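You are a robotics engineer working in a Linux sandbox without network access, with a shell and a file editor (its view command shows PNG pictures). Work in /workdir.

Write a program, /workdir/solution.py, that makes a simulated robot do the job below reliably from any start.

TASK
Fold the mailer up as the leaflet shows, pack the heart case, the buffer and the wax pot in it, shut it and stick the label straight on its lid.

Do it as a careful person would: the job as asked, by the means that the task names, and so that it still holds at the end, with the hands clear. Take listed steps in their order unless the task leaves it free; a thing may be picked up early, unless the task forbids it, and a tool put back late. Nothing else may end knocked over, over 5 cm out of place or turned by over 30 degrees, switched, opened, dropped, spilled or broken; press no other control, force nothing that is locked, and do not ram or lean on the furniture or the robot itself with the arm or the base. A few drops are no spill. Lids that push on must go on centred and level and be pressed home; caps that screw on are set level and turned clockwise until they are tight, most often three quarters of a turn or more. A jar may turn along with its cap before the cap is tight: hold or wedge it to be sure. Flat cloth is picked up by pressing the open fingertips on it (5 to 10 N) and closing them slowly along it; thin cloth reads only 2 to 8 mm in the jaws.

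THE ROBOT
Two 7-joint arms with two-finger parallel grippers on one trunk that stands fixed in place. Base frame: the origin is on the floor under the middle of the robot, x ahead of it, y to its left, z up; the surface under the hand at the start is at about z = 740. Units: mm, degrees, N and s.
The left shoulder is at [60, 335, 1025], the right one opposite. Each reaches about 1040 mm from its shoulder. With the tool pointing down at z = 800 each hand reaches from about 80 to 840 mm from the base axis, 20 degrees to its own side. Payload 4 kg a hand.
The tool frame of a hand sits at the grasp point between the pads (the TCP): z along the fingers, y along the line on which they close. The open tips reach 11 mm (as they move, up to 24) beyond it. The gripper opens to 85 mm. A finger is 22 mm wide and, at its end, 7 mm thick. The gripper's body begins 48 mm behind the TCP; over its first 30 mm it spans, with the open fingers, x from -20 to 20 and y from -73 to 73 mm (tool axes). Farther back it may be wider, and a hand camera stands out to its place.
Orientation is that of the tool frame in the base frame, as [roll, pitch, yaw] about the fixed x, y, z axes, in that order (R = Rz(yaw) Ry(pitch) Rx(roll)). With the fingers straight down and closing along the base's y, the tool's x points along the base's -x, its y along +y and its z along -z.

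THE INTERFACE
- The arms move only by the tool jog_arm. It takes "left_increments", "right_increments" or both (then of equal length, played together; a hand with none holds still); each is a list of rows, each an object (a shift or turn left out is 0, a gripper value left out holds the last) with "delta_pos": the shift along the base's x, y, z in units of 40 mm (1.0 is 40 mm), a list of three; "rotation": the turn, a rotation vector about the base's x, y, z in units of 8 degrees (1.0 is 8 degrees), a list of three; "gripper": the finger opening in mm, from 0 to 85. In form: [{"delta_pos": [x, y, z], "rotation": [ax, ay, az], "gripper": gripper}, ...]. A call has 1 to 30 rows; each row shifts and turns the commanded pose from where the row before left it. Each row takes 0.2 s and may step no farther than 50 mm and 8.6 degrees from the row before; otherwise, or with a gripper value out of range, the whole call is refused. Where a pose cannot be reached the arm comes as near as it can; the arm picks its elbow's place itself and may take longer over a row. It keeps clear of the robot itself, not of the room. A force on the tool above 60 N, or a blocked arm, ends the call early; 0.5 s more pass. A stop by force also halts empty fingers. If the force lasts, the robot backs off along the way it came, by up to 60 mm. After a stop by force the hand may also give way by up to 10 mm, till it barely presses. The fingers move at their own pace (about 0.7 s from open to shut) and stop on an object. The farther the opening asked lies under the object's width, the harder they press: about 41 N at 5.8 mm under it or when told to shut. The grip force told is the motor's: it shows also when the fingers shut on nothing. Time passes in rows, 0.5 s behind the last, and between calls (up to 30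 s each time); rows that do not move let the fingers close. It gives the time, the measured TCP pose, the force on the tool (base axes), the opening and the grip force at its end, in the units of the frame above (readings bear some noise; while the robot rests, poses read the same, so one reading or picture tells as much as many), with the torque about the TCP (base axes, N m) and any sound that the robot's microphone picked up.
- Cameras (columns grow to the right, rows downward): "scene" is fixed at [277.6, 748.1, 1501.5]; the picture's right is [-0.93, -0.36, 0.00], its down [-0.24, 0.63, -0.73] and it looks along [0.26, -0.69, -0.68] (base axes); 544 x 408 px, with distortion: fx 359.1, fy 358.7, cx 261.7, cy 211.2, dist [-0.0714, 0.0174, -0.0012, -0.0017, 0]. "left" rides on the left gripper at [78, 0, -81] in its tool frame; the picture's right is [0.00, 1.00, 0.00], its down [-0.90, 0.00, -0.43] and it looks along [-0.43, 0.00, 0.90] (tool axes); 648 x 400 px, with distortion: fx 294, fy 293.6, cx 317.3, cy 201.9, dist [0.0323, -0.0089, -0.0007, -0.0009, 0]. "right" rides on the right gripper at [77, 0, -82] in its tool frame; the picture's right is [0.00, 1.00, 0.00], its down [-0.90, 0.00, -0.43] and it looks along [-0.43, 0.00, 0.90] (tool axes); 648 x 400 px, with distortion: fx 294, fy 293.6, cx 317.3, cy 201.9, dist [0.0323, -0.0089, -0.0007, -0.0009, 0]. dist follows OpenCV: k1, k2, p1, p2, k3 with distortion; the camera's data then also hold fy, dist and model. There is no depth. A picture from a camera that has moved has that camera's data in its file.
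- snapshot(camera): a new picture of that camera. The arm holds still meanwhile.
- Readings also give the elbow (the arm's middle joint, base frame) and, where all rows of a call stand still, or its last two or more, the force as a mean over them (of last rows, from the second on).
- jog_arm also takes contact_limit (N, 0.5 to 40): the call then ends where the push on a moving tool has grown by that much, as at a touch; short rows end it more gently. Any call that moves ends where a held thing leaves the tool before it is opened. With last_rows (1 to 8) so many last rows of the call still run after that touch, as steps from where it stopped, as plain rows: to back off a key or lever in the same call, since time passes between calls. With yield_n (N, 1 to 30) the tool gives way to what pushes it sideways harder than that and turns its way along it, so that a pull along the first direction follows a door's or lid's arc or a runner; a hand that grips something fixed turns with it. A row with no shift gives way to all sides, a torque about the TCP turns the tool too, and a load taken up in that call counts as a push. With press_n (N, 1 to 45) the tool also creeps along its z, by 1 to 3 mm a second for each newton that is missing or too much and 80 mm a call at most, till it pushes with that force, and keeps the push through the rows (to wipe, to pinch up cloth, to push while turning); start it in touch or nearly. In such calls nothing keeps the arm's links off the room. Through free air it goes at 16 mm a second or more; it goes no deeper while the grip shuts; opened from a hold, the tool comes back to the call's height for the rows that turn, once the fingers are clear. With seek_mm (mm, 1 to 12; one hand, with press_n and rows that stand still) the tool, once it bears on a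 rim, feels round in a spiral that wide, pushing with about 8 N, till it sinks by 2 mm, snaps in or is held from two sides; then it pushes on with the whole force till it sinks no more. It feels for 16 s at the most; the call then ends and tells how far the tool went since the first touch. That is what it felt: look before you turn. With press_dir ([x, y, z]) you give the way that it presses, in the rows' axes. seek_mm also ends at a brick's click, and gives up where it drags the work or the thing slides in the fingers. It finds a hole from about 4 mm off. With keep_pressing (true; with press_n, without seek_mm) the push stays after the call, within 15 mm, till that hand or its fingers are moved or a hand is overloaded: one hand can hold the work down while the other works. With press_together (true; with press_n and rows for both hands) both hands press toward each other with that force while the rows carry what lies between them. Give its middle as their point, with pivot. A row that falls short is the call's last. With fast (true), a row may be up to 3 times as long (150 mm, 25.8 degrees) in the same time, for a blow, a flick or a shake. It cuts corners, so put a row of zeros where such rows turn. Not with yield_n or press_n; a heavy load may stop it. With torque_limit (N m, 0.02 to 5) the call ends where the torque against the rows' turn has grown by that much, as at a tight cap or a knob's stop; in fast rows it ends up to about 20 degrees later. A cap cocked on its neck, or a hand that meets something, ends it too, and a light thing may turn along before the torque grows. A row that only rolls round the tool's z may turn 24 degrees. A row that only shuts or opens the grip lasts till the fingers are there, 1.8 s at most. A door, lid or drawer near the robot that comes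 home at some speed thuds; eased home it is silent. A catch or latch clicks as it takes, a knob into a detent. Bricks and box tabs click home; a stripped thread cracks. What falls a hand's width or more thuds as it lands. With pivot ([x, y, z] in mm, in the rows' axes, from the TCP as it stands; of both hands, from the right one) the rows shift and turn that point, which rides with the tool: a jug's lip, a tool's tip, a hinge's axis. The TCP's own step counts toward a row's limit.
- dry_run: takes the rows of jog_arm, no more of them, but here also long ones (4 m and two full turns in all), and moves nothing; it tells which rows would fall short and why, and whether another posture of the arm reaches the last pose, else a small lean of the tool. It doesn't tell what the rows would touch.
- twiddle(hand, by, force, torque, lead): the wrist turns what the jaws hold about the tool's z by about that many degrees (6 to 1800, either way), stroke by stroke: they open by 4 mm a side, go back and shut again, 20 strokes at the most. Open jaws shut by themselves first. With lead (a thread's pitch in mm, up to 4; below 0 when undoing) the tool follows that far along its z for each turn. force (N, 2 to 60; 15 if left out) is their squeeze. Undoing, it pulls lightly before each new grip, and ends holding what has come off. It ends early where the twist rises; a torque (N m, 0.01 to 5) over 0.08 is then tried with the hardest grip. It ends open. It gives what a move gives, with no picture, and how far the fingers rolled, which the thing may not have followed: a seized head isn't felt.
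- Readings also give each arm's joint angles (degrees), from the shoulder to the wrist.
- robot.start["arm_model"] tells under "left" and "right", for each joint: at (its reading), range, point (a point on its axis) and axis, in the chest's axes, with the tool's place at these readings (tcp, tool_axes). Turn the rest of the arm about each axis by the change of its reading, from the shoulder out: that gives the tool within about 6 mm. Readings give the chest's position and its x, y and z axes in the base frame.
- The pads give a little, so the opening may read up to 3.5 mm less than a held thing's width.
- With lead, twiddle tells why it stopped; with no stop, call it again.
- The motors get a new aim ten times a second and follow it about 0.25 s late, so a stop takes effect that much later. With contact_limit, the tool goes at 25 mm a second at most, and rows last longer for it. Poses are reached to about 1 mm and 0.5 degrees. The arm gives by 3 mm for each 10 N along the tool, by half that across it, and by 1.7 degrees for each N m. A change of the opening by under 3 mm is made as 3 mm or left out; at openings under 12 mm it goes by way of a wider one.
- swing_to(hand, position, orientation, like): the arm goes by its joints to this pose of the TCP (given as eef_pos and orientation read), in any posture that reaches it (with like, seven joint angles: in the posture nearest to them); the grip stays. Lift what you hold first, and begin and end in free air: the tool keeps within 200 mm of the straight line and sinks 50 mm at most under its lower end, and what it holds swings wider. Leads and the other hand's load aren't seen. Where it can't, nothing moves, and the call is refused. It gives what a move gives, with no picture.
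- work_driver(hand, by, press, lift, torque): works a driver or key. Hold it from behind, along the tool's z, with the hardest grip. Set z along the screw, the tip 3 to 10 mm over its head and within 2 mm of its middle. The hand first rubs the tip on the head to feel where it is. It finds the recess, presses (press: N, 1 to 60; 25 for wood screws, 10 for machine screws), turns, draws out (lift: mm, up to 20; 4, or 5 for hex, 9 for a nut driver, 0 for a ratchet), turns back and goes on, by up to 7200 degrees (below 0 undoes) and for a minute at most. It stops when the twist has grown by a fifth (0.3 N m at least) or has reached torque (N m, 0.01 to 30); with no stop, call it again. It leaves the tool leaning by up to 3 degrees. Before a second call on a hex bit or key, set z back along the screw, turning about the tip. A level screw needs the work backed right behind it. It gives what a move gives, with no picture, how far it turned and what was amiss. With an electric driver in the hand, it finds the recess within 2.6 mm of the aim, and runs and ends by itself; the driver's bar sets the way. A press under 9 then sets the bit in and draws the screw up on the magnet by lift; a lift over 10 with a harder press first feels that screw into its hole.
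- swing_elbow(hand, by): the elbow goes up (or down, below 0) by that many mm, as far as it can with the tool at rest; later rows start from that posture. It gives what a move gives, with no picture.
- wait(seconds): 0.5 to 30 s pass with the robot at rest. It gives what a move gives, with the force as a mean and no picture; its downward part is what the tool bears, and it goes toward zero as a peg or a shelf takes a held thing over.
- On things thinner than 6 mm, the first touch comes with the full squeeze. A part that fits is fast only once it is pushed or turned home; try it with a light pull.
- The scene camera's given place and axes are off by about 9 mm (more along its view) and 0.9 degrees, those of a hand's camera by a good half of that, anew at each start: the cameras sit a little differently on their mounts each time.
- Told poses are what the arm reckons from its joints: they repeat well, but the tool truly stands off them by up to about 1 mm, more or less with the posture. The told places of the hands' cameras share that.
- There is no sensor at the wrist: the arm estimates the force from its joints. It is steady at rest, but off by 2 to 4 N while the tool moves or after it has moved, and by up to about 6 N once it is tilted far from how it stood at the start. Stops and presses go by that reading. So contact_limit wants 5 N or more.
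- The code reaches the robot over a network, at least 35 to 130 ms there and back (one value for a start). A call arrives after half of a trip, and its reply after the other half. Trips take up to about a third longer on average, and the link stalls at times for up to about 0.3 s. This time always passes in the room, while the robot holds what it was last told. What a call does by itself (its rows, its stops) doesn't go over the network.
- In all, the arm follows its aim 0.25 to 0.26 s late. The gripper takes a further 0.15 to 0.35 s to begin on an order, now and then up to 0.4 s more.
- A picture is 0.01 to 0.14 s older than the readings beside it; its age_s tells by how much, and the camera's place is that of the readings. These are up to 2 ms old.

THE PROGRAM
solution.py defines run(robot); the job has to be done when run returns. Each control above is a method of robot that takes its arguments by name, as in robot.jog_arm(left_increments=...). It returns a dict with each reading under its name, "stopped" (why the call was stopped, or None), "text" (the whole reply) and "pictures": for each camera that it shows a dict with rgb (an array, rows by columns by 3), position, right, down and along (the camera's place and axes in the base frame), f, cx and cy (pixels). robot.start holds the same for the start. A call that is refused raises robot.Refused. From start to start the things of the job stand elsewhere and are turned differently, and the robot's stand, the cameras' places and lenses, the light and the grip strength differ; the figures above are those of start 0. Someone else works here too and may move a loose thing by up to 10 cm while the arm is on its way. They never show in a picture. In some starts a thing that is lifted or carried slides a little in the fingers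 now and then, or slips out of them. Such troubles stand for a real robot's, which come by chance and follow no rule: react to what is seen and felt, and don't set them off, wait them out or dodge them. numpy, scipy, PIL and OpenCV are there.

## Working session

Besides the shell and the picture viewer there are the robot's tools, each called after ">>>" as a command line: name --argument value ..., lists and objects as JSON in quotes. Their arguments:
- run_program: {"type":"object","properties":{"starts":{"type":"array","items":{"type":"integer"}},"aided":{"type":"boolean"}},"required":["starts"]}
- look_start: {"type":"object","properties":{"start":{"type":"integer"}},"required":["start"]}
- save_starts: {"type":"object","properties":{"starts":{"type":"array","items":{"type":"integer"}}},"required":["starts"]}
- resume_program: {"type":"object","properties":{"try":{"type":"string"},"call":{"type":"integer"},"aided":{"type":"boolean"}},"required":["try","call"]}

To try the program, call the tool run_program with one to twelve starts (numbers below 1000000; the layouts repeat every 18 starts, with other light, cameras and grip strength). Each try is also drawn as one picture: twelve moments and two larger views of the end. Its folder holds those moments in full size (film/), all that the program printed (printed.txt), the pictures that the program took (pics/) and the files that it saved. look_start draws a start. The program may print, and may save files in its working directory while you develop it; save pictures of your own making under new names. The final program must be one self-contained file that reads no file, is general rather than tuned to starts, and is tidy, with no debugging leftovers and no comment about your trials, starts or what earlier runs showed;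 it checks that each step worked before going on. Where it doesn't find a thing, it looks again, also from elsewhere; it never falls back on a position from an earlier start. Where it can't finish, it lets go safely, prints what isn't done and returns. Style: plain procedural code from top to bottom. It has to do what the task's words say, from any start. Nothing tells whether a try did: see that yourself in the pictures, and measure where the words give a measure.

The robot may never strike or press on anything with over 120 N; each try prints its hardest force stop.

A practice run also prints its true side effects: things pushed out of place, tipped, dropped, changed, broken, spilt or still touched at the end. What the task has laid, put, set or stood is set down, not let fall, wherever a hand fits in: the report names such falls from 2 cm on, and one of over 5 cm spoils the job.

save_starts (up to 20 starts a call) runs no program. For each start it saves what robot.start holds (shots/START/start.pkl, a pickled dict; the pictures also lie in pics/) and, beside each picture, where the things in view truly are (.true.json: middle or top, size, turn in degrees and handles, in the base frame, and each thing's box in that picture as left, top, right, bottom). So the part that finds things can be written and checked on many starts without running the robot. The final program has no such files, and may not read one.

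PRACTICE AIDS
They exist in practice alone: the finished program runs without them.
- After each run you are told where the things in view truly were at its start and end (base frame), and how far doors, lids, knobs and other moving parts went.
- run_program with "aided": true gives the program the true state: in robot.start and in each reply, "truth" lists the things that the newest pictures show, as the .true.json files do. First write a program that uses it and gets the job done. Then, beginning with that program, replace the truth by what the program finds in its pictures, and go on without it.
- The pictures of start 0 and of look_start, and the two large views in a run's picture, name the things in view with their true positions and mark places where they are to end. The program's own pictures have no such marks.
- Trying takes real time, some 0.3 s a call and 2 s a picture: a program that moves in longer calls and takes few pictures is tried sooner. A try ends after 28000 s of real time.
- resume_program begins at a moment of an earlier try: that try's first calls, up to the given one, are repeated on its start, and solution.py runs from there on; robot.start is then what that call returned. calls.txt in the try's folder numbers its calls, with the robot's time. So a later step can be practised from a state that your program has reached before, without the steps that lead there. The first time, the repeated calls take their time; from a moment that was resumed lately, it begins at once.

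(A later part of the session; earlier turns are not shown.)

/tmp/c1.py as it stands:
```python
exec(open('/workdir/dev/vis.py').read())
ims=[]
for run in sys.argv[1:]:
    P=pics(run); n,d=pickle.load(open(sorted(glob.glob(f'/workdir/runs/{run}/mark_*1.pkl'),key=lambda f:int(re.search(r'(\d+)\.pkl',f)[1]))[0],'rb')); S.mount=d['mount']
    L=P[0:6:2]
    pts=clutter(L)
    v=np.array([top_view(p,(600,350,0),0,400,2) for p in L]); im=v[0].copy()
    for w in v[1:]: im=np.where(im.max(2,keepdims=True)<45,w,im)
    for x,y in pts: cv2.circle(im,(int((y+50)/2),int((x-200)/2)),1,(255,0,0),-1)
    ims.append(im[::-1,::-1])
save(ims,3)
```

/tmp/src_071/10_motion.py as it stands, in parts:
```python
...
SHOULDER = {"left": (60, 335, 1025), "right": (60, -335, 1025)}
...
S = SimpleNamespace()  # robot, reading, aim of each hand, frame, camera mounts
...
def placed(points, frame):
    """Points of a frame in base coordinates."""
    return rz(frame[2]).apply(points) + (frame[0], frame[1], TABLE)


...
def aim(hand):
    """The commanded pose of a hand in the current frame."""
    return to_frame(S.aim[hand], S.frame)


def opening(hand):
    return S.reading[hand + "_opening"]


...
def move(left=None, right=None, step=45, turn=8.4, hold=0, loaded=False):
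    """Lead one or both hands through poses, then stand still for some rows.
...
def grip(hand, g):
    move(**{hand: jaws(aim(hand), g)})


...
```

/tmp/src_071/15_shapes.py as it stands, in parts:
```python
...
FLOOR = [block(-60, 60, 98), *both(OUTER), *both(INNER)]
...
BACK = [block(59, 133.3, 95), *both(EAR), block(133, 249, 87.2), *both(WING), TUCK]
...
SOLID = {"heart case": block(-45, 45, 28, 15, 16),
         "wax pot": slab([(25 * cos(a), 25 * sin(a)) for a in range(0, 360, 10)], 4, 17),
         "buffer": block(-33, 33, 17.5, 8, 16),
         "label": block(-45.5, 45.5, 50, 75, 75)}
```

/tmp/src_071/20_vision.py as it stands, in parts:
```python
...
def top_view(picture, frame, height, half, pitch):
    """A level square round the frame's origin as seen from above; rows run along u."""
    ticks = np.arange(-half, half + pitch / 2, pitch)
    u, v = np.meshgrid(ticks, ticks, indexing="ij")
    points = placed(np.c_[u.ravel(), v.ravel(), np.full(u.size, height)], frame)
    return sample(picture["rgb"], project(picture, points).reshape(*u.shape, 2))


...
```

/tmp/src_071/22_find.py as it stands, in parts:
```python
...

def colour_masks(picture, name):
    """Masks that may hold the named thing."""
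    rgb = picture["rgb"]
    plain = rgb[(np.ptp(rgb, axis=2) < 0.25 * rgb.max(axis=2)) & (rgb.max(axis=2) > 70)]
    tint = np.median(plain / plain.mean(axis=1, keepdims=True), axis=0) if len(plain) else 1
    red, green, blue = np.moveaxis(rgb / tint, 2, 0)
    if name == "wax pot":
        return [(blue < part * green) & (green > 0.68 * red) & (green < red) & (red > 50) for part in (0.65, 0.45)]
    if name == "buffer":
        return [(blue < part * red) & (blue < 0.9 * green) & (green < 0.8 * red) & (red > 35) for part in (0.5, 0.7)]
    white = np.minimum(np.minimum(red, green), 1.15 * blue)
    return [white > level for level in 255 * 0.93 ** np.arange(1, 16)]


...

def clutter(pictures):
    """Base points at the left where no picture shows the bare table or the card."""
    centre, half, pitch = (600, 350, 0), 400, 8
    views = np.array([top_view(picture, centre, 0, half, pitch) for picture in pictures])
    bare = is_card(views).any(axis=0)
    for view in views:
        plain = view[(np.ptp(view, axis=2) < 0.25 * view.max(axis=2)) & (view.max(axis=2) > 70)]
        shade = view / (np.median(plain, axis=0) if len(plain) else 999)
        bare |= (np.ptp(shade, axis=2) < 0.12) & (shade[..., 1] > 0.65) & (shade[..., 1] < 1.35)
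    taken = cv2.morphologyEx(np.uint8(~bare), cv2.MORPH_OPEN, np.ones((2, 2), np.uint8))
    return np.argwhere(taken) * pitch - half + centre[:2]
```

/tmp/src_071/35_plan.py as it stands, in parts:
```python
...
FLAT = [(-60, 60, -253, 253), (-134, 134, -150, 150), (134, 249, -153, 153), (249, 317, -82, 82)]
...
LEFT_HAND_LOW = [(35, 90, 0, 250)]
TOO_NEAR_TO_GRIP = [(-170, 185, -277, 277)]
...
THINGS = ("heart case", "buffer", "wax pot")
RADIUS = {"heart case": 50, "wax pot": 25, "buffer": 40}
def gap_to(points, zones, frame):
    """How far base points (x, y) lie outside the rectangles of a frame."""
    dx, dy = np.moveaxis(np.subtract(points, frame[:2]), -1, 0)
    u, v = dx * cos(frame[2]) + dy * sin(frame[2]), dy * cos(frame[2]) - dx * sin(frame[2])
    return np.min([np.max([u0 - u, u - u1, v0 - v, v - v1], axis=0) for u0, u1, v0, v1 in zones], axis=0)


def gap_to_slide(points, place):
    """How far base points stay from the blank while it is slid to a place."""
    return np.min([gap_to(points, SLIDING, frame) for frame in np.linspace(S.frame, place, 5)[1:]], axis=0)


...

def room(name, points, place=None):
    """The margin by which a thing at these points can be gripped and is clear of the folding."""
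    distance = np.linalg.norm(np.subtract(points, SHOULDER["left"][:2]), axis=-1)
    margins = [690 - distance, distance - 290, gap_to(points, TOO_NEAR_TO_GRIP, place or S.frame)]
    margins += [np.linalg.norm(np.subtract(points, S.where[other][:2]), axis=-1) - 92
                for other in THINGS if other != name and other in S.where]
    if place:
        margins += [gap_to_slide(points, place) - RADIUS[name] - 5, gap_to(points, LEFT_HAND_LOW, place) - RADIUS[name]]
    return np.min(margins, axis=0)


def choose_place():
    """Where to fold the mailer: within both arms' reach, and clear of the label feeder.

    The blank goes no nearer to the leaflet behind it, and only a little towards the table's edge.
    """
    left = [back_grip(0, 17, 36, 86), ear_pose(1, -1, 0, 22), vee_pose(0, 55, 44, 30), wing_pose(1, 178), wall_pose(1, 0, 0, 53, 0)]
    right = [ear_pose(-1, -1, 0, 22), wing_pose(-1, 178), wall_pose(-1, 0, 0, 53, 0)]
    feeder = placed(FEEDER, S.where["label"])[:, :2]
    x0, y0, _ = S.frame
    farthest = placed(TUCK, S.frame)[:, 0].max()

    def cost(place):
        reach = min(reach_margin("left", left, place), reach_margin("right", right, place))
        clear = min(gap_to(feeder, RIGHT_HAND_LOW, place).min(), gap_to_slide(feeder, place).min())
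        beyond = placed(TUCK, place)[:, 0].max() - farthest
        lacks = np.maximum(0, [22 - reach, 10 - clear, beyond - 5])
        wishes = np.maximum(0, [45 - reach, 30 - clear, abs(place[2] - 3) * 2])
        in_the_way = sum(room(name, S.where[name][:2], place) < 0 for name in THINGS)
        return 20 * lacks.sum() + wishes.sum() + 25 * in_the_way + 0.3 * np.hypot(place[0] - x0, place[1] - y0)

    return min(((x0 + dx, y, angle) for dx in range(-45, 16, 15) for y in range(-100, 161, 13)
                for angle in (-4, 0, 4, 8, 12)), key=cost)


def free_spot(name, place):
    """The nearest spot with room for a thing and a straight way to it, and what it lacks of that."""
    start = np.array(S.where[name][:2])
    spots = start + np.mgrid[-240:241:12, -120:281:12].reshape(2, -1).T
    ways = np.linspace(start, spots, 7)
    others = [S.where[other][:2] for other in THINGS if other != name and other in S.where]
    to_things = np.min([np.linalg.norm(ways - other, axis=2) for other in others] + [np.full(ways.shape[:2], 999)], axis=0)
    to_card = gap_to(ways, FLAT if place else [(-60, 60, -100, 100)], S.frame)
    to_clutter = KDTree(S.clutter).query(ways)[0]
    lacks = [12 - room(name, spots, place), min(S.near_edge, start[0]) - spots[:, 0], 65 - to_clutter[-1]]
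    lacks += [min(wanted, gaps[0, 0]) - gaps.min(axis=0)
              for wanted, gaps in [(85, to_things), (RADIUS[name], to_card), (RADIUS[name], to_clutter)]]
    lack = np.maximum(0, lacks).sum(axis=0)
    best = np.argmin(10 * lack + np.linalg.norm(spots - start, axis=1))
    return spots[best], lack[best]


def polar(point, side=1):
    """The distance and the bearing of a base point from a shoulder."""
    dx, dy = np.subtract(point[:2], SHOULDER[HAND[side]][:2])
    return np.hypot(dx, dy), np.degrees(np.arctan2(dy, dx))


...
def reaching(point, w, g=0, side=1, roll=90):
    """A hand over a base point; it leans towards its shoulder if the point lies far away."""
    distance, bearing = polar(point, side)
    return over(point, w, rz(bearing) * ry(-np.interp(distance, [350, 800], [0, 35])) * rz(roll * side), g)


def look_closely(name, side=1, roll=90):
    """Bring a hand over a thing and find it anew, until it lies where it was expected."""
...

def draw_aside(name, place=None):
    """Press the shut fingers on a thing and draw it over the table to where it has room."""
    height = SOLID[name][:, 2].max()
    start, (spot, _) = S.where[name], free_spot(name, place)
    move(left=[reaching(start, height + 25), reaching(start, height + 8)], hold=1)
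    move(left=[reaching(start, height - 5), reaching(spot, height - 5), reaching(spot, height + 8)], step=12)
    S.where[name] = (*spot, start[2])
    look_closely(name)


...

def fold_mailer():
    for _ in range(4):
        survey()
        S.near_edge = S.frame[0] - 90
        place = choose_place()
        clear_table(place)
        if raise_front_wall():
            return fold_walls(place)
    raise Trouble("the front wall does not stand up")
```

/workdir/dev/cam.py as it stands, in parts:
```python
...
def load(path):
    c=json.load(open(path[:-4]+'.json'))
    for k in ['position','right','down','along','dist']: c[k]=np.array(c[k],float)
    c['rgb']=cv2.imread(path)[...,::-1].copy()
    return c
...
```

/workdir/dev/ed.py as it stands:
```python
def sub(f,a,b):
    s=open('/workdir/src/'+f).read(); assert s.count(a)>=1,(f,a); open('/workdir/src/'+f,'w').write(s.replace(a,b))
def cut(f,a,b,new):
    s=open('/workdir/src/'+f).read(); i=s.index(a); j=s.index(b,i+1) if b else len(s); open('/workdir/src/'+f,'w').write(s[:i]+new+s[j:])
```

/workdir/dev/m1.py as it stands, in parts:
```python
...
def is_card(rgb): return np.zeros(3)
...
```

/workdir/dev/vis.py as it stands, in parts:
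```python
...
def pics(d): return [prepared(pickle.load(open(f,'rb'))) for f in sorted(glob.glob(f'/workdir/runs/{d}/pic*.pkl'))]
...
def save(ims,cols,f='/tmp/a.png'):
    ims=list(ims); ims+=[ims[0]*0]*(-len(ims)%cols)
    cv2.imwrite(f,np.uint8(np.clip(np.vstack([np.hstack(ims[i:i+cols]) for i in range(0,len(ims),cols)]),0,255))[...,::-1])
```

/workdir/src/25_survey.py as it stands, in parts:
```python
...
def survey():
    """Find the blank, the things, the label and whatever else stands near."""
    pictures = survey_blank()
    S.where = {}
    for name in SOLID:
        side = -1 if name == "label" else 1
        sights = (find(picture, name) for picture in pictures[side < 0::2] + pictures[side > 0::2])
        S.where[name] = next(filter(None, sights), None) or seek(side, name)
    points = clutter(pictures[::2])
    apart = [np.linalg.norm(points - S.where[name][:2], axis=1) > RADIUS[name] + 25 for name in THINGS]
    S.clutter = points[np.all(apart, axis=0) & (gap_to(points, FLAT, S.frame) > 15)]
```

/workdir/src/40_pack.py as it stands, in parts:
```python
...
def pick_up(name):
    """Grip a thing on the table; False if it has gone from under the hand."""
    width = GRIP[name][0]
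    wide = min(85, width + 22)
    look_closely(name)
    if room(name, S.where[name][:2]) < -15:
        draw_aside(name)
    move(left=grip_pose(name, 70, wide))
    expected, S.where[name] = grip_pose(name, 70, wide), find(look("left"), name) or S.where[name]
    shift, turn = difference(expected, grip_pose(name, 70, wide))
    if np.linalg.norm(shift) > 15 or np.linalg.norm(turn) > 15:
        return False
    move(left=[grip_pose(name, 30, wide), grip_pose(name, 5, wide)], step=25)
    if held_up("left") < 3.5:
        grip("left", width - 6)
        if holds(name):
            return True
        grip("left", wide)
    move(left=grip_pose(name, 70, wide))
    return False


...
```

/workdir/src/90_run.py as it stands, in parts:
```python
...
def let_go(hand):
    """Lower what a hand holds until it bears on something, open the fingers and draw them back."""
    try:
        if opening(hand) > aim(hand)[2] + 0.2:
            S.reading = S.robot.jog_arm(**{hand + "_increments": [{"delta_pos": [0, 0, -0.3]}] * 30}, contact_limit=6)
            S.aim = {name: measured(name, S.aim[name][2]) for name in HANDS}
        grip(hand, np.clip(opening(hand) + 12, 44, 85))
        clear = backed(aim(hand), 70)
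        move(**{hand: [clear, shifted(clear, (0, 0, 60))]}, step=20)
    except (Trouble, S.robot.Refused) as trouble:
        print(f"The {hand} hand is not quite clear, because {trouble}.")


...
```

View /tmp/a.png

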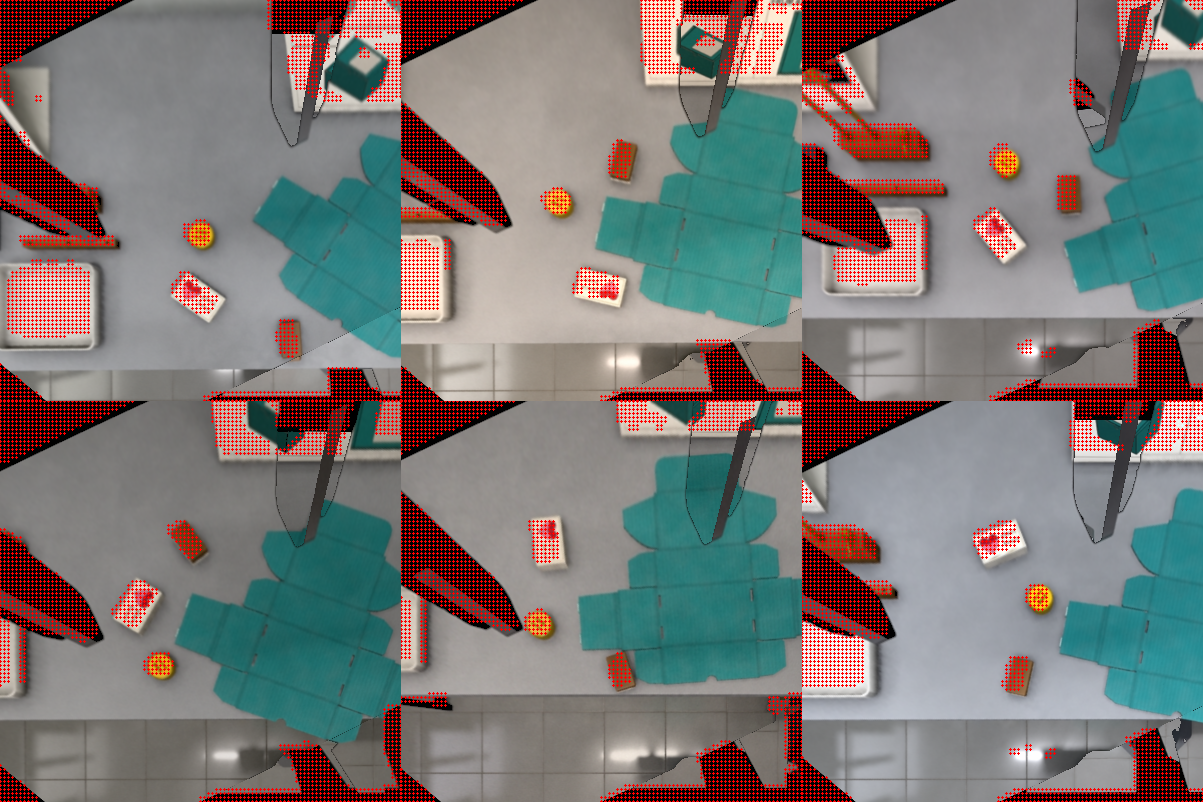

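```bash
cd /workdir && cat > /tmp/e.py <<'EOF'
import sys; sys.path.insert(0,'/workdir/dev')
from ed import *
cut('22_find.py','def clutter(',None,'''def clutter(pictures):
    """Base points at the left where no picture shows the bare table or the card."""
    centre, half, pitch = (600, 350, 0), 400, 4
    views = np.array([top_view(picture, centre, 0, half, pitch) for picture in pictures])
    bare, square = is_card(views).any(axis=0), np.ones((3, 3), np.uint8)
    for view in views:
        shade = view / plain_colour(view)
        smooth = cv2.morphologyEx(shade[..., 1], cv2.MORPH_GRADIENT, square) < 0.15
        bare |= smooth & (np.ptp(shade, axis=2) < 0.12) & (abs(shade[..., 1] - 1) < 0.35)
    return np.argwhere(cv2.morphologyEx(np.uint8(~bare), cv2.MORPH_OPEN, square)) * pitch - half + centre[:2]


''')
sub('22_find.py','''def colour_masks(picture, name):
    """Masks that may hold the named thing."""
    rgb = picture["rgb"]
    plain = rgb[(np.ptp(rgb, axis=2) < 0.25 * rgb.max(axis=2)) & (rgb.max(axis=2) > 70)]
    tint = np.median(plain / plain.mean(axis=1, keepdims=True), axis=0) if len(plain) else 1
    red, green, blue = np.moveaxis(rgb / tint, 2, 0)
''','''def plain_pixels(rgb):
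    """The colours of the greyish pixels, most of which show the table."""
    greyish = (np.ptp(rgb, axis=2) < 0.25 * rgb.max(axis=2)) & (rgb.max(axis=2) > 70)
    return rgb[greyish] if greyish.any() else np.ones((1, 3), np.float32)


def colour_masks(picture, name):
    """Masks that may hold the named thing."""
    plain = plain_pixels(picture["rgb"])
    tint = np.median(plain / plain.mean(axis=1, keepdims=True), axis=0)
    red, green, blue = np.moveaxis(picture["rgb"] / tint, 2, 0)
''')
sub('22_find.py','plain_colour(view)','np.median(plain_pixels(view), axis=0)')
sub('25_survey.py','S.clutter = points[np.all(apart, axis=0) & (gap_to(points, FLAT, S.frame) > 15)]','S.clutter = KDTree(points[np.all(apart, axis=0) & (gap_to(points, FLAT, S.frame) > 15)])')
sub('90_run.py','if opening(hand) > aim(hand)[2] + 0.2:','if opening(hand) > 0.2 and S.reading[hand + "_finger_force"] > 5:')
EOF
python /tmp/e.py; sed -i 's/for x,y in pts: cv2.circle(im,(int((y+50)\/2),int((x-200)\/2)),1,(255,0,0),-1)/for x,y in pts: im[min(400,int((x-200)\/2)),min(400,int((y+50)\/2))]=(255,0,0)/' /tmp/c1.py; python /tmp/c1.py 076_start32 076_start31 076_start34 076_start35 074_start29 074_start27 076_start33 076_start38 074_start25
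```

```text
(no output)
```

View /tmp/a.png

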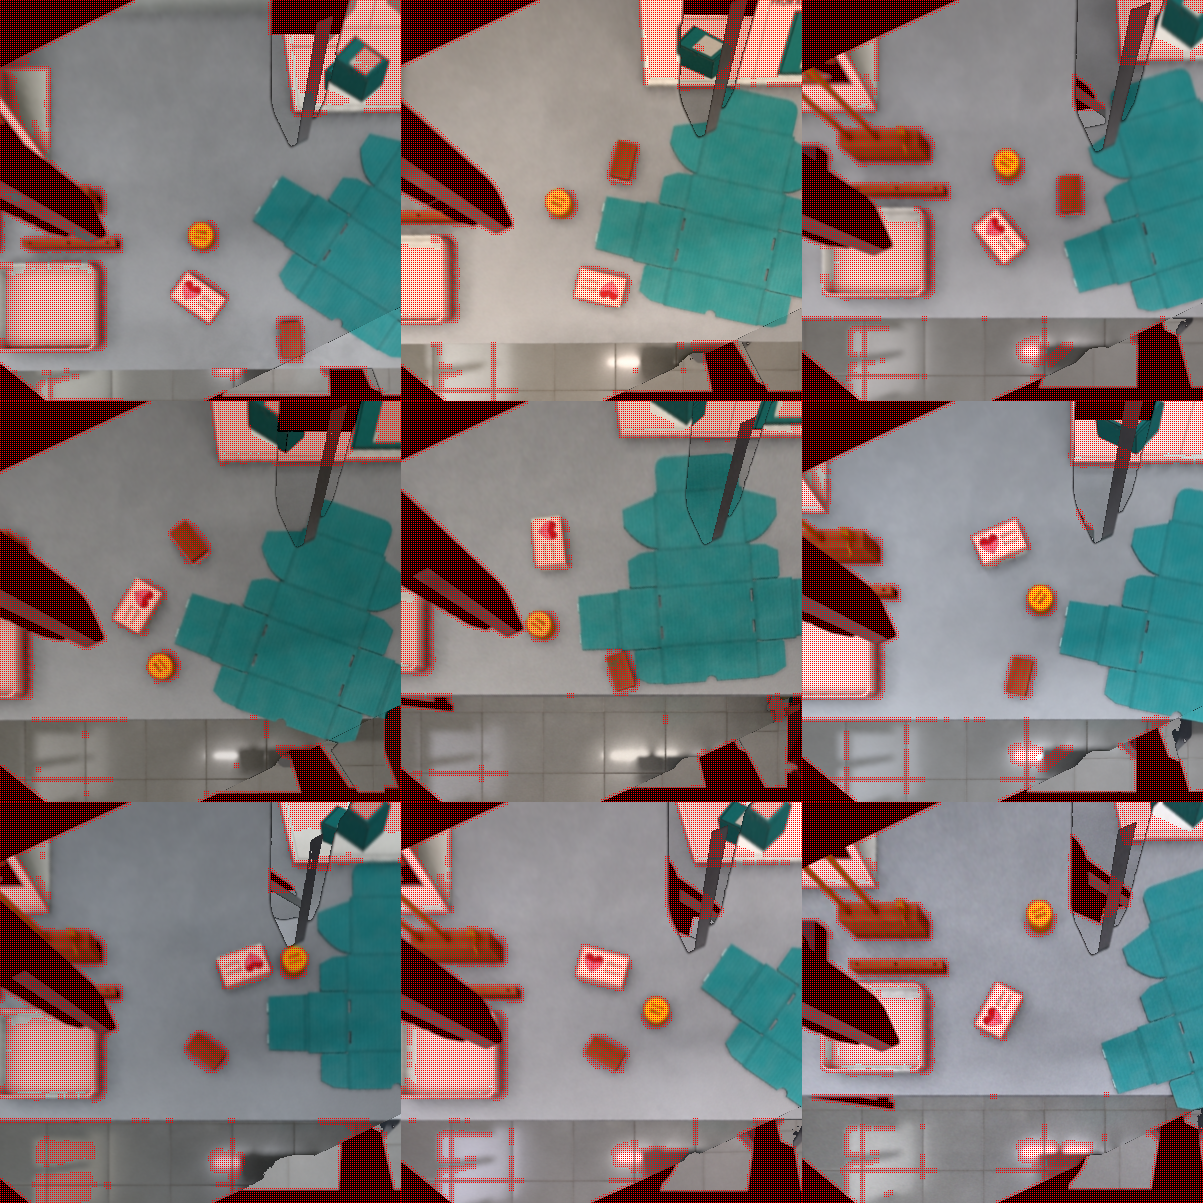

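```bash
cd /workdir && cat > /tmp/e.py <<'EOF'
import sys; sys.path.insert(0,'/workdir/dev')
from ed import *
cut('35_plan.py','def room(','def choose_place','''def to_things(points, name, where):
    """How far base points lie from the middles of the other things on the table."""
    others = [where[other][:2] for other in THINGS if other != name and other in where]
    return KDTree(others + [SHOULDER["right"][:2]]).query(points)[0]


def room(name, points, where, place=None):
    """The margin by which a thing at these points can be gripped and is clear of the folding."""
    distance = np.linalg.norm(np.subtract(points, SHOULDER["left"][:2]), axis=-1)
    margins = [690 - distance, distance - 290, gap_to(points, TOO_NEAR_TO_GRIP, place or S.frame),
               to_things(points, name, where) - 92, S.clutter.query(points)[0] - 48]
    if place:
        margins += [gap_to_slide(points, place) - RADIUS[name] - 5, gap_to(points, LEFT_HAND_LOW, place) - RADIUS[name]]
    return np.min(margins, axis=0)


''')
sub('35_plan.py','room(name, S.where[name][:2], place) < 0 for name in THINGS)\n        return 20','room(name, S.where[name][:2], S.where, place) < 0 for name in THINGS)\n        return 20')
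cut('35_plan.py','def free_spot(','def polar','''def free_spots(name, where, place=None):
    """Spots with room for a thing and a straight way to them: the nearest, and some farther ahead.

    Each comes with a cost, which grows with the way and with what the spot lacks.
    """
    start = np.array(where[name][:2])
    spots = start + np.mgrid[-216:217:12, -96:277:12].reshape(2, -1).T
    ways = np.linspace(start, spots, 7)
    to_card = gap_to(ways, FLAT if place else [(-60, 60, -100, 100)], S.frame)
    to_clutter = S.clutter.query(ways, distance_upper_bound=60)[0]
    lacks = [12 - room(name, spots, where, place), min(S.near_edge, start[0]) - spots[:, 0]]
    lacks += [min(wanted, gaps[0, 0]) - gaps.min(axis=0)
              for wanted, gaps in [(85, to_things(ways, name, where)), (RADIUS[name], to_card), (RADIUS[name], to_clutter)]]
    lack = 10 * np.maximum(0, lacks).sum(axis=0)
    choice = [np.argmin(lack + np.linalg.norm(spots - start - (ahead, 0), axis=1)) for ahead in (0, 70, 140)]
    return [(spots[k], 40 + lack[k] + np.linalg.norm(spots[k] - start)) for k in choice]


def plan_room(names, where, place):
    """The cheapest way to give these things room by drawing them aside: its cost and its moves."""
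    margins = np.array([room(name, where[name][:2], where, place) for name in names])
    plans = [(np.sum((200 - 20 * margins)[margins < 0]), [])]
    for name in names if plans[0][0] else ():
        for spot, cost in free_spots(name, where, place):
            rest, moves = plan_room([other for other in names if other != name], {**where, name: spot}, place)
            plans.append((cost + rest, [(name, spot)] + moves))
    return min(plans, key=lambda plan: plan[0])


''')
cut('35_plan.py','def draw_aside(','def fold_mailer','''def draw_aside(name, spot):
    """Press the shut fingers on a thing and draw it over the table to a spot."""
    height, start = SOLID[name][:, 2].max(), S.where[name]
    move(left=[reaching(start, height + 25), reaching(start, height + 8)], hold=1)
    move(left=[reaching(start, height - 5), reaching(spot, height - 5), reaching(spot, height + 8)], step=12)
    S.where[name] = (*spot, start[2])
    look_closely(name)


def clear_table(place):
    """Draw aside the things that are in the way or too hard to grip."""
    for _ in range(7):
        _, moves = plan_room(THINGS, S.where, place)
        if not moves:
            return
        name, spot = moves[0]
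        expected = S.where[name]
        look_closely(name)
        if np.linalg.norm(np.subtract(S.where[name], expected)[:2]) < 15:
            draw_aside(name, spot)


''')
sub('40_pack.py','''    if room(name, S.where[name][:2]) < -15:
        draw_aside(name)
''','''    if room(name, S.where[name][:2], S.where) < -12:
        draw_aside(name, free_spots(name, S.where)[0][0])
''')
EOF
python /tmp/e.py; cat > /tmp/c2.py <<'EOF'
exec(open('/workdir/dev/vis.py').read())
import time
ims=[]
for run in sys.argv[1:]:
    P=pics(run); n,d=pickle.load(open(sorted(glob.glob(f'/workdir/runs/{run}/mark_*1.pkl'),key=lambda f:int(re.search(r'(\d+)\.pkl',f)[1]))[0],'rb')); S.mount=d['mount']; S.frame=d['frame']
    L=P[0:6:2]
    survey_blank=lambda: P[:6]
    seek=lambda side,name: d['where'][name]
    survey(); S.near_edge=S.frame[0]-90; t=time.time(); place=choose_place(); t1=time.time()-t
    v=np.array([top_view(p,(600,350,0),0,400,2) for p in L]); im=v[0].copy()
    for w in v[1:]: im=np.where(im.max(2,keepdims=True)<45,w,im)
    px=lambda p:(int((p[1]+50)/2),int((p[0]-200)/2))
    for x,y in S.clutter.data: im[min(400,int((x-200)/2)),min(400,int((y+50)/2))]=(255,0,0)
    for so in FLOOR+BACK: cv2.polylines(im,[cv2.convexHull(np.int32([px(p) for p in placed(so,place)]))],True,(0,0,255))
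    out=[]
    for k in range(7):
        t=time.time(); c,m=plan_room(THINGS,S.where,place); 
        if not m: break
        n,s=m[0]; out.append(f"{n[0]}{np.int32(S.where[n][:2]).tolist()}>{np.int32(s).tolist()} c{c:.0f} {time.time()-t:.1f}s")
        cv2.arrowedLine(im,px(S.where[n]),px(s),(0,255,0),1); cv2.circle(im,px(s),RADIUS[n]//2,(0,255,0)); S.where[n]=(*(s+np.random.randn(2)*2),0)
    print(run,np.int32(place),f'{t1:.1f}s',*out,'left',c)
    ims.append(im[::-1,::-1])
save(ims,3)
EOF
python /tmp/c2.py 076_start32 076_start31 076_start34 076_start35 074_start29 074_start27 076_start33 070_start3 074_start25
```

```text
076_start32 [450 108   4] 0.5s h[403, 350]>[463, 434] c564 0.7s b[321, 170]>[357, 422] c421 0.5s w[523, 344]>[571, 416] c127 0.3s left 0.0
076_start31 [455 108  -4] 1.0s h[421, 348]>[421, 444] c136 0.4s left 0.0
076_start34 [523  17   4] 0.5s b[603, 214]>[723, 250] c165 0.4s left 0.0
076_start35 [436 147   4] 0.5s w[465, 422]>[477, 446] c73 0.4s left 0.0
074_start29 [529 121   8] 0.9s b[455, 307]>[455, 523] c264 0.2s left 0.0
074_start27 [470  69   0] 0.6s b[446, 312]>[446, 384] c248 0.5s w[597, 272]>[597, 368] c136 0.3s left 0.0
076_start33 [516 -22   0] 0.5s w[674, 163]>[722, 175] c121 0.5s left 0.0
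070_start3 [505 -22   0] 0.6s h[823, 152]>[739, 332] c318 0.3s left 0.0
074_start25 [503 -35   4] 0.9s w[760, 273]>[736, 297] c211 0.8s b[798, 146]>[714, 194] c137 0.4s left 0.0
```

View /tmp/a.png

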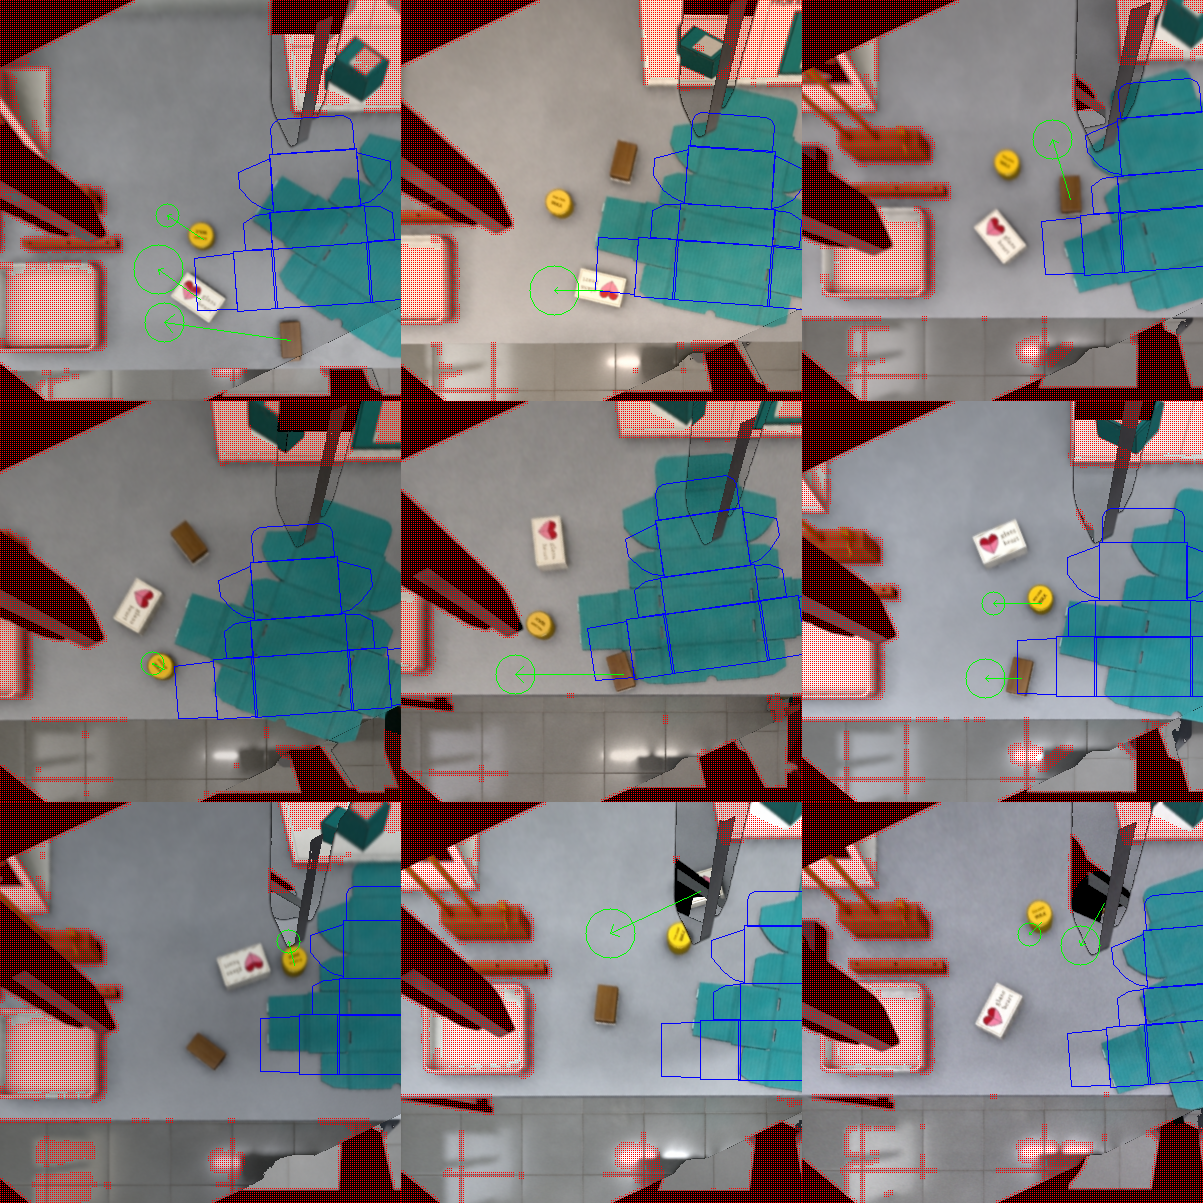

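```bash
cd /workdir; ls; wc -l src/*.py; cat src/10_motion.py src/15_shapes.py
```

```text
dev
pics
runs
shots
solution.py
src
start0
  200 src/10_motion.py
   44 src/15_shapes.py
  119 src/20_vision.py
  102 src/22_find.py
   92 src/25_survey.py
  210 src/30_fold.py
  162 src/35_plan.py
  168 src/40_pack.py
  119 src/50_shut.py
   88 src/60_label.py
   29 src/90_run.py
 1333 total
"""Fold the mailer as its leaflet shows, pack three things in it, shut it and label it.

A frame is (x, y, angle) on the table.  In the mailer's frame the origin lies under the middle
of its floor, u points to the lid, v to the left and w up.  A pose is (TCP, rotation, opening),
given in the current frame.  Units are mm and degrees.
"""
import re
from types import SimpleNamespace

import cv2
import numpy as np
from scipy.optimize import least_squares
from scipy.spatial import KDTree
from scipy.spatial.transform import Rotation

TABLE = 740.0
BASE = (0.0, 0.0, 0.0)
HANDS = ("left", "right")
HAND = {1: "left", -1: "right"}
SHOULDER = {"left": (60, 335, 1025), "right": (60, -335, 1025)}
DOWN = Rotation.from_matrix(np.diag([-1.0, 1.0, -1.0]))

S = SimpleNamespace()  # robot, reading, aim of each hand, frame, camera mounts


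class Trouble(Exception):
    """A step has not worked."""


# ---------------------------------------------------------------- poses

def cos(angle):
    return np.cos(np.radians(angle))


def sin(angle):
    return np.sin(np.radians(angle))


def rx(angle):
    return Rotation.from_euler("x", angle, degrees=True)


def ry(angle):
    return Rotation.from_euler("y", angle, degrees=True)


def rz(angle):
    return Rotation.from_euler("z", angle, degrees=True)


def lean(tilt, azimuth=0, roll=0, side=1):
    """A hand leaning out to its own side; the azimuth swings it towards the lid."""
    return rz(-azimuth * side) * rx(-tilt * side) * rz(roll * side)


def at(u, v, w, turn=None, g=0, y=0):
    """The pose that puts the fingertips (or a point y across them) at (u, v, w)."""
    rotation = DOWN if turn is None else turn * DOWN
    reach = np.sqrt(57 ** 2 - (g / 2 - 6) ** 2) - 32.7
    return np.array([u, v, w]) - rotation.apply([0, y, reach]), rotation, g


def jaws(pose, g):
    return pose[0], pose[1], g


def shifted(pose, shift):
    return pose[0] + shift, pose[1], pose[2]


def backed(pose, distance):
    return shifted(pose, pose[1].apply([0, 0, -distance]))


def turned(pose, pivot, turn):
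    return pivot + turn.apply(pose[0] - pivot), turn * pose[1], pose[2]


def to_base(pose, frame):
    return shifted(turned(pose, np.zeros(3), rz(frame[2])), (frame[0], frame[1], TABLE))


def to_frame(pose, frame):
    return turned(shifted(pose, (-frame[0], -frame[1], -TABLE)), np.zeros(3), rz(-frame[2]))


def placed(points, frame):
    """Points of a frame in base coordinates."""
    return rz(frame[2]).apply(points) + (frame[0], frame[1], TABLE)


def local(points, frame):
    """Base points in the coordinates of a frame."""
    return rz(-frame[2]).apply(np.subtract(points, (frame[0], frame[1], TABLE)))


# ---------------------------------------------------------------- motion

def aim(hand):
    """The commanded pose of a hand in the current frame."""
    return to_frame(S.aim[hand], S.frame)


def opening(hand):
    return S.reading[hand + "_opening"]


def measured(hand, g):
    rotation = Rotation.from_euler("xyz", S.reading[hand + "_orientation"], degrees=True)
    return np.array(S.reading[hand + "_eef_pos"], float), rotation, g


def held_up(hand):
    """How far a hand stands above its aim."""
    return S.reading[hand + "_eef_pos"][2] - S.aim[hand][0][2]


def difference(start, end):
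    return end[0] - start[0], (end[1] * start[1].inv()).as_rotvec(degrees=True)


def subdivide(goals, step, turn):
    """Cut the way from the present aim through the goals into rows for both hands."""
    rows = [S.aim]
    for goal in goals:
        start = rows[-1]
        legs = {hand: difference(start[hand], goal[hand]) for hand in HANDS}
        longest = max(max(np.linalg.norm(d) / step, np.linalg.norm(a) / turn) for d, a in legs.values())
        count = max(1, int(np.ceil(longest - 1e-6)))
        for part in np.arange(1, count + 1) / count:
            rows.append({hand: (start[hand][0] + part * d,
                                Rotation.from_rotvec(part * a, degrees=True) * start[hand][1],
                                goal[hand][2]) for hand, (d, a) in legs.items()})
    return rows[1:]


def increments(hand, rows):
    poses = [S.aim[hand]] + [row[hand] for row in rows]
    steps = [(*difference(a, b), b[2]) for a, b in zip(poses, poses[1:])]
    return [{"delta_pos": (d / 40).tolist(), "rotation": (a / 8).tolist(), "gripper": float(g)}
            for d, a, g in steps]


def move(left=None, right=None, step=45, turn=8.4, hold=0, loaded=False):
    """Lead one or both hands through poses, then stand still for some rows.

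    The robot stops when card slides out of the fingers.  Folding does that on purpose, so the
    way is taken up again, unless the hand is loaded with something that it has to keep.
    """
    paths = {hand: path if isinstance(path, list) else [path]
             for hand, path in zip(HANDS, (left, right)) if path is not None}
    goals = [{**S.aim, **{hand: to_base(path[min(k, len(path) - 1)], S.frame) for hand, path in paths.items()}}
             for k in range(max(map(len, paths.values())))]
    goals += goals[-1:] * hold
    hands, stops = list(paths), 0
    while goals:
        rows = subdivide(goals, step, turn)
        batch, goals = rows[:30], rows[30:]
        S.reading = S.robot.jog_arm(**{hand + "_increments": increments(hand, batch) for hand in hands})
        S.aim = batch[-1]
        S.clicks += S.reading["text"].count("click")
        stopped = S.reading["stopped"]
        if stopped:
            row = min(int(re.search(r"row (\d+)|$", stopped)[1] or 1), len(batch))
            S.aim = {hand: measured(hand, batch[row - 1][hand][2]) for hand in HANDS}
            hands, stops, goals = HANDS, stops + 1, rows[row - 1:]
            if loaded or stops > 3 or "left the tool" not in stopped:
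                raise Trouble(stopped)
    for hand in paths:
        d, a = difference(measured(hand, 0), S.aim[hand])
        if np.linalg.norm(d) > 28 or np.linalg.norm(a) > 7:
            raise Trouble(f"the {hand} hand did not get to its place")


def grip(hand, g):
    move(**{hand: jaws(aim(hand), g)})


def pause(seconds):
    S.reading = S.robot.wait(seconds=seconds)


def swing(hand, pose, like):
    """Go to a pose by the joints, in the posture nearest to the given one."""
    position, rotation, _ = to_base(pose, S.frame)
    S.reading = S.robot.swing_to(hand=hand, position=position.tolist(), like=like,
                                 orientation=rotation.as_euler("xyz", degrees=True).tolist())
    S.aim = {**S.aim, hand: (position, rotation, S.aim[hand][2])}
    if S.reading["stopped"]:
        S.aim = {name: measured(name, S.aim[name][2]) for name in HANDS}
        raise Trouble(S.reading["stopped"])


def begin(robot):
    S.robot, S.reading, S.frame, S.clicks = robot, robot.start, BASE, 0
    S.aim = {hand: measured(hand, min(85, round(opening(hand)))) for hand in HANDS}
    S.mount = {hand: np.zeros(6) for hand in HANDS}


# ---------------------------------------------------------------- the mailer's shape

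CARD = 2.7


def slab(corners, low=0.0, high=CARD):
    return np.array([(u, v, w) for u, v in corners for w in (low, high)], float)


def block(u0, u1, half_width, low=0.0, high=CARD):
    return slab([(u, v) for u in (u0, u1) for v in (-half_width, half_width)], low, high)


def both(solid):
    return [solid, solid * (1, -1, 1)]


def bent(solid, u, w, angle):
    """A solid folded forwards about the crease that runs across the mailer at (u, w)."""
    return (u, 0, w) + ry(-angle).apply(solid - (u, 0, w))


EAR = slab([(61, 95), (61, 149.1), (115.8, 149.1), (129.5, 124.5), (131.5, 95)])
WING = slab([(136, 87), (142, 108), (157.2, 129.5), (184.7, 152.3), (218.3, 152.3), (241.6, 87)])
TUCK = np.vstack(both(slab([(248, 81.6), (300, 81.6), (310.4, 76.1), (316.7, 64.7)])))
OUTER = slab([(-59.9, 94), (59.9, 94), (59.9, 174), (-59.9, 174)])
INNER = slab([(-55.9, 174), (55.9, 174), (52.8, 252.7), (-52.8, 252.7)])
FLOOR = [block(-60, 60, 98), *both(OUTER), *both(INNER)]
FRONT = [block(-133.3, -59, 95), *both(EAR * (-1, 1, 1))]
BACK = [block(59, 133.3, 95), *both(EAR), block(133, 249, 87.2), *both(WING), TUCK]
BLANK = FLOOR + FRONT + BACK
FRONT_UP = block(-75, -45, 152, 12, 80)
BACK_UP = block(45, 75, 155, 12, 262)
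TOP = 77.7
BOX = block(-59, 59, 98.2, 0, TOP)
CUT_EDGE = block(-62, -55, 92, 72, 79)
LID_UP = block(45, 75, 155, 70, 262)
WINGS_IN = block(-12, 75, 95, 70, 262)
SOLID = {"heart case": block(-45, 45, 28, 15, 16),
         "wax pot": slab([(25 * cos(a), 25 * sin(a)) for a in range(0, 360, 10)], 4, 17),
         "buffer": block(-33, 33, 17.5, 8, 16),
         "label": block(-45.5, 45.5, 50, 75, 75)}
```

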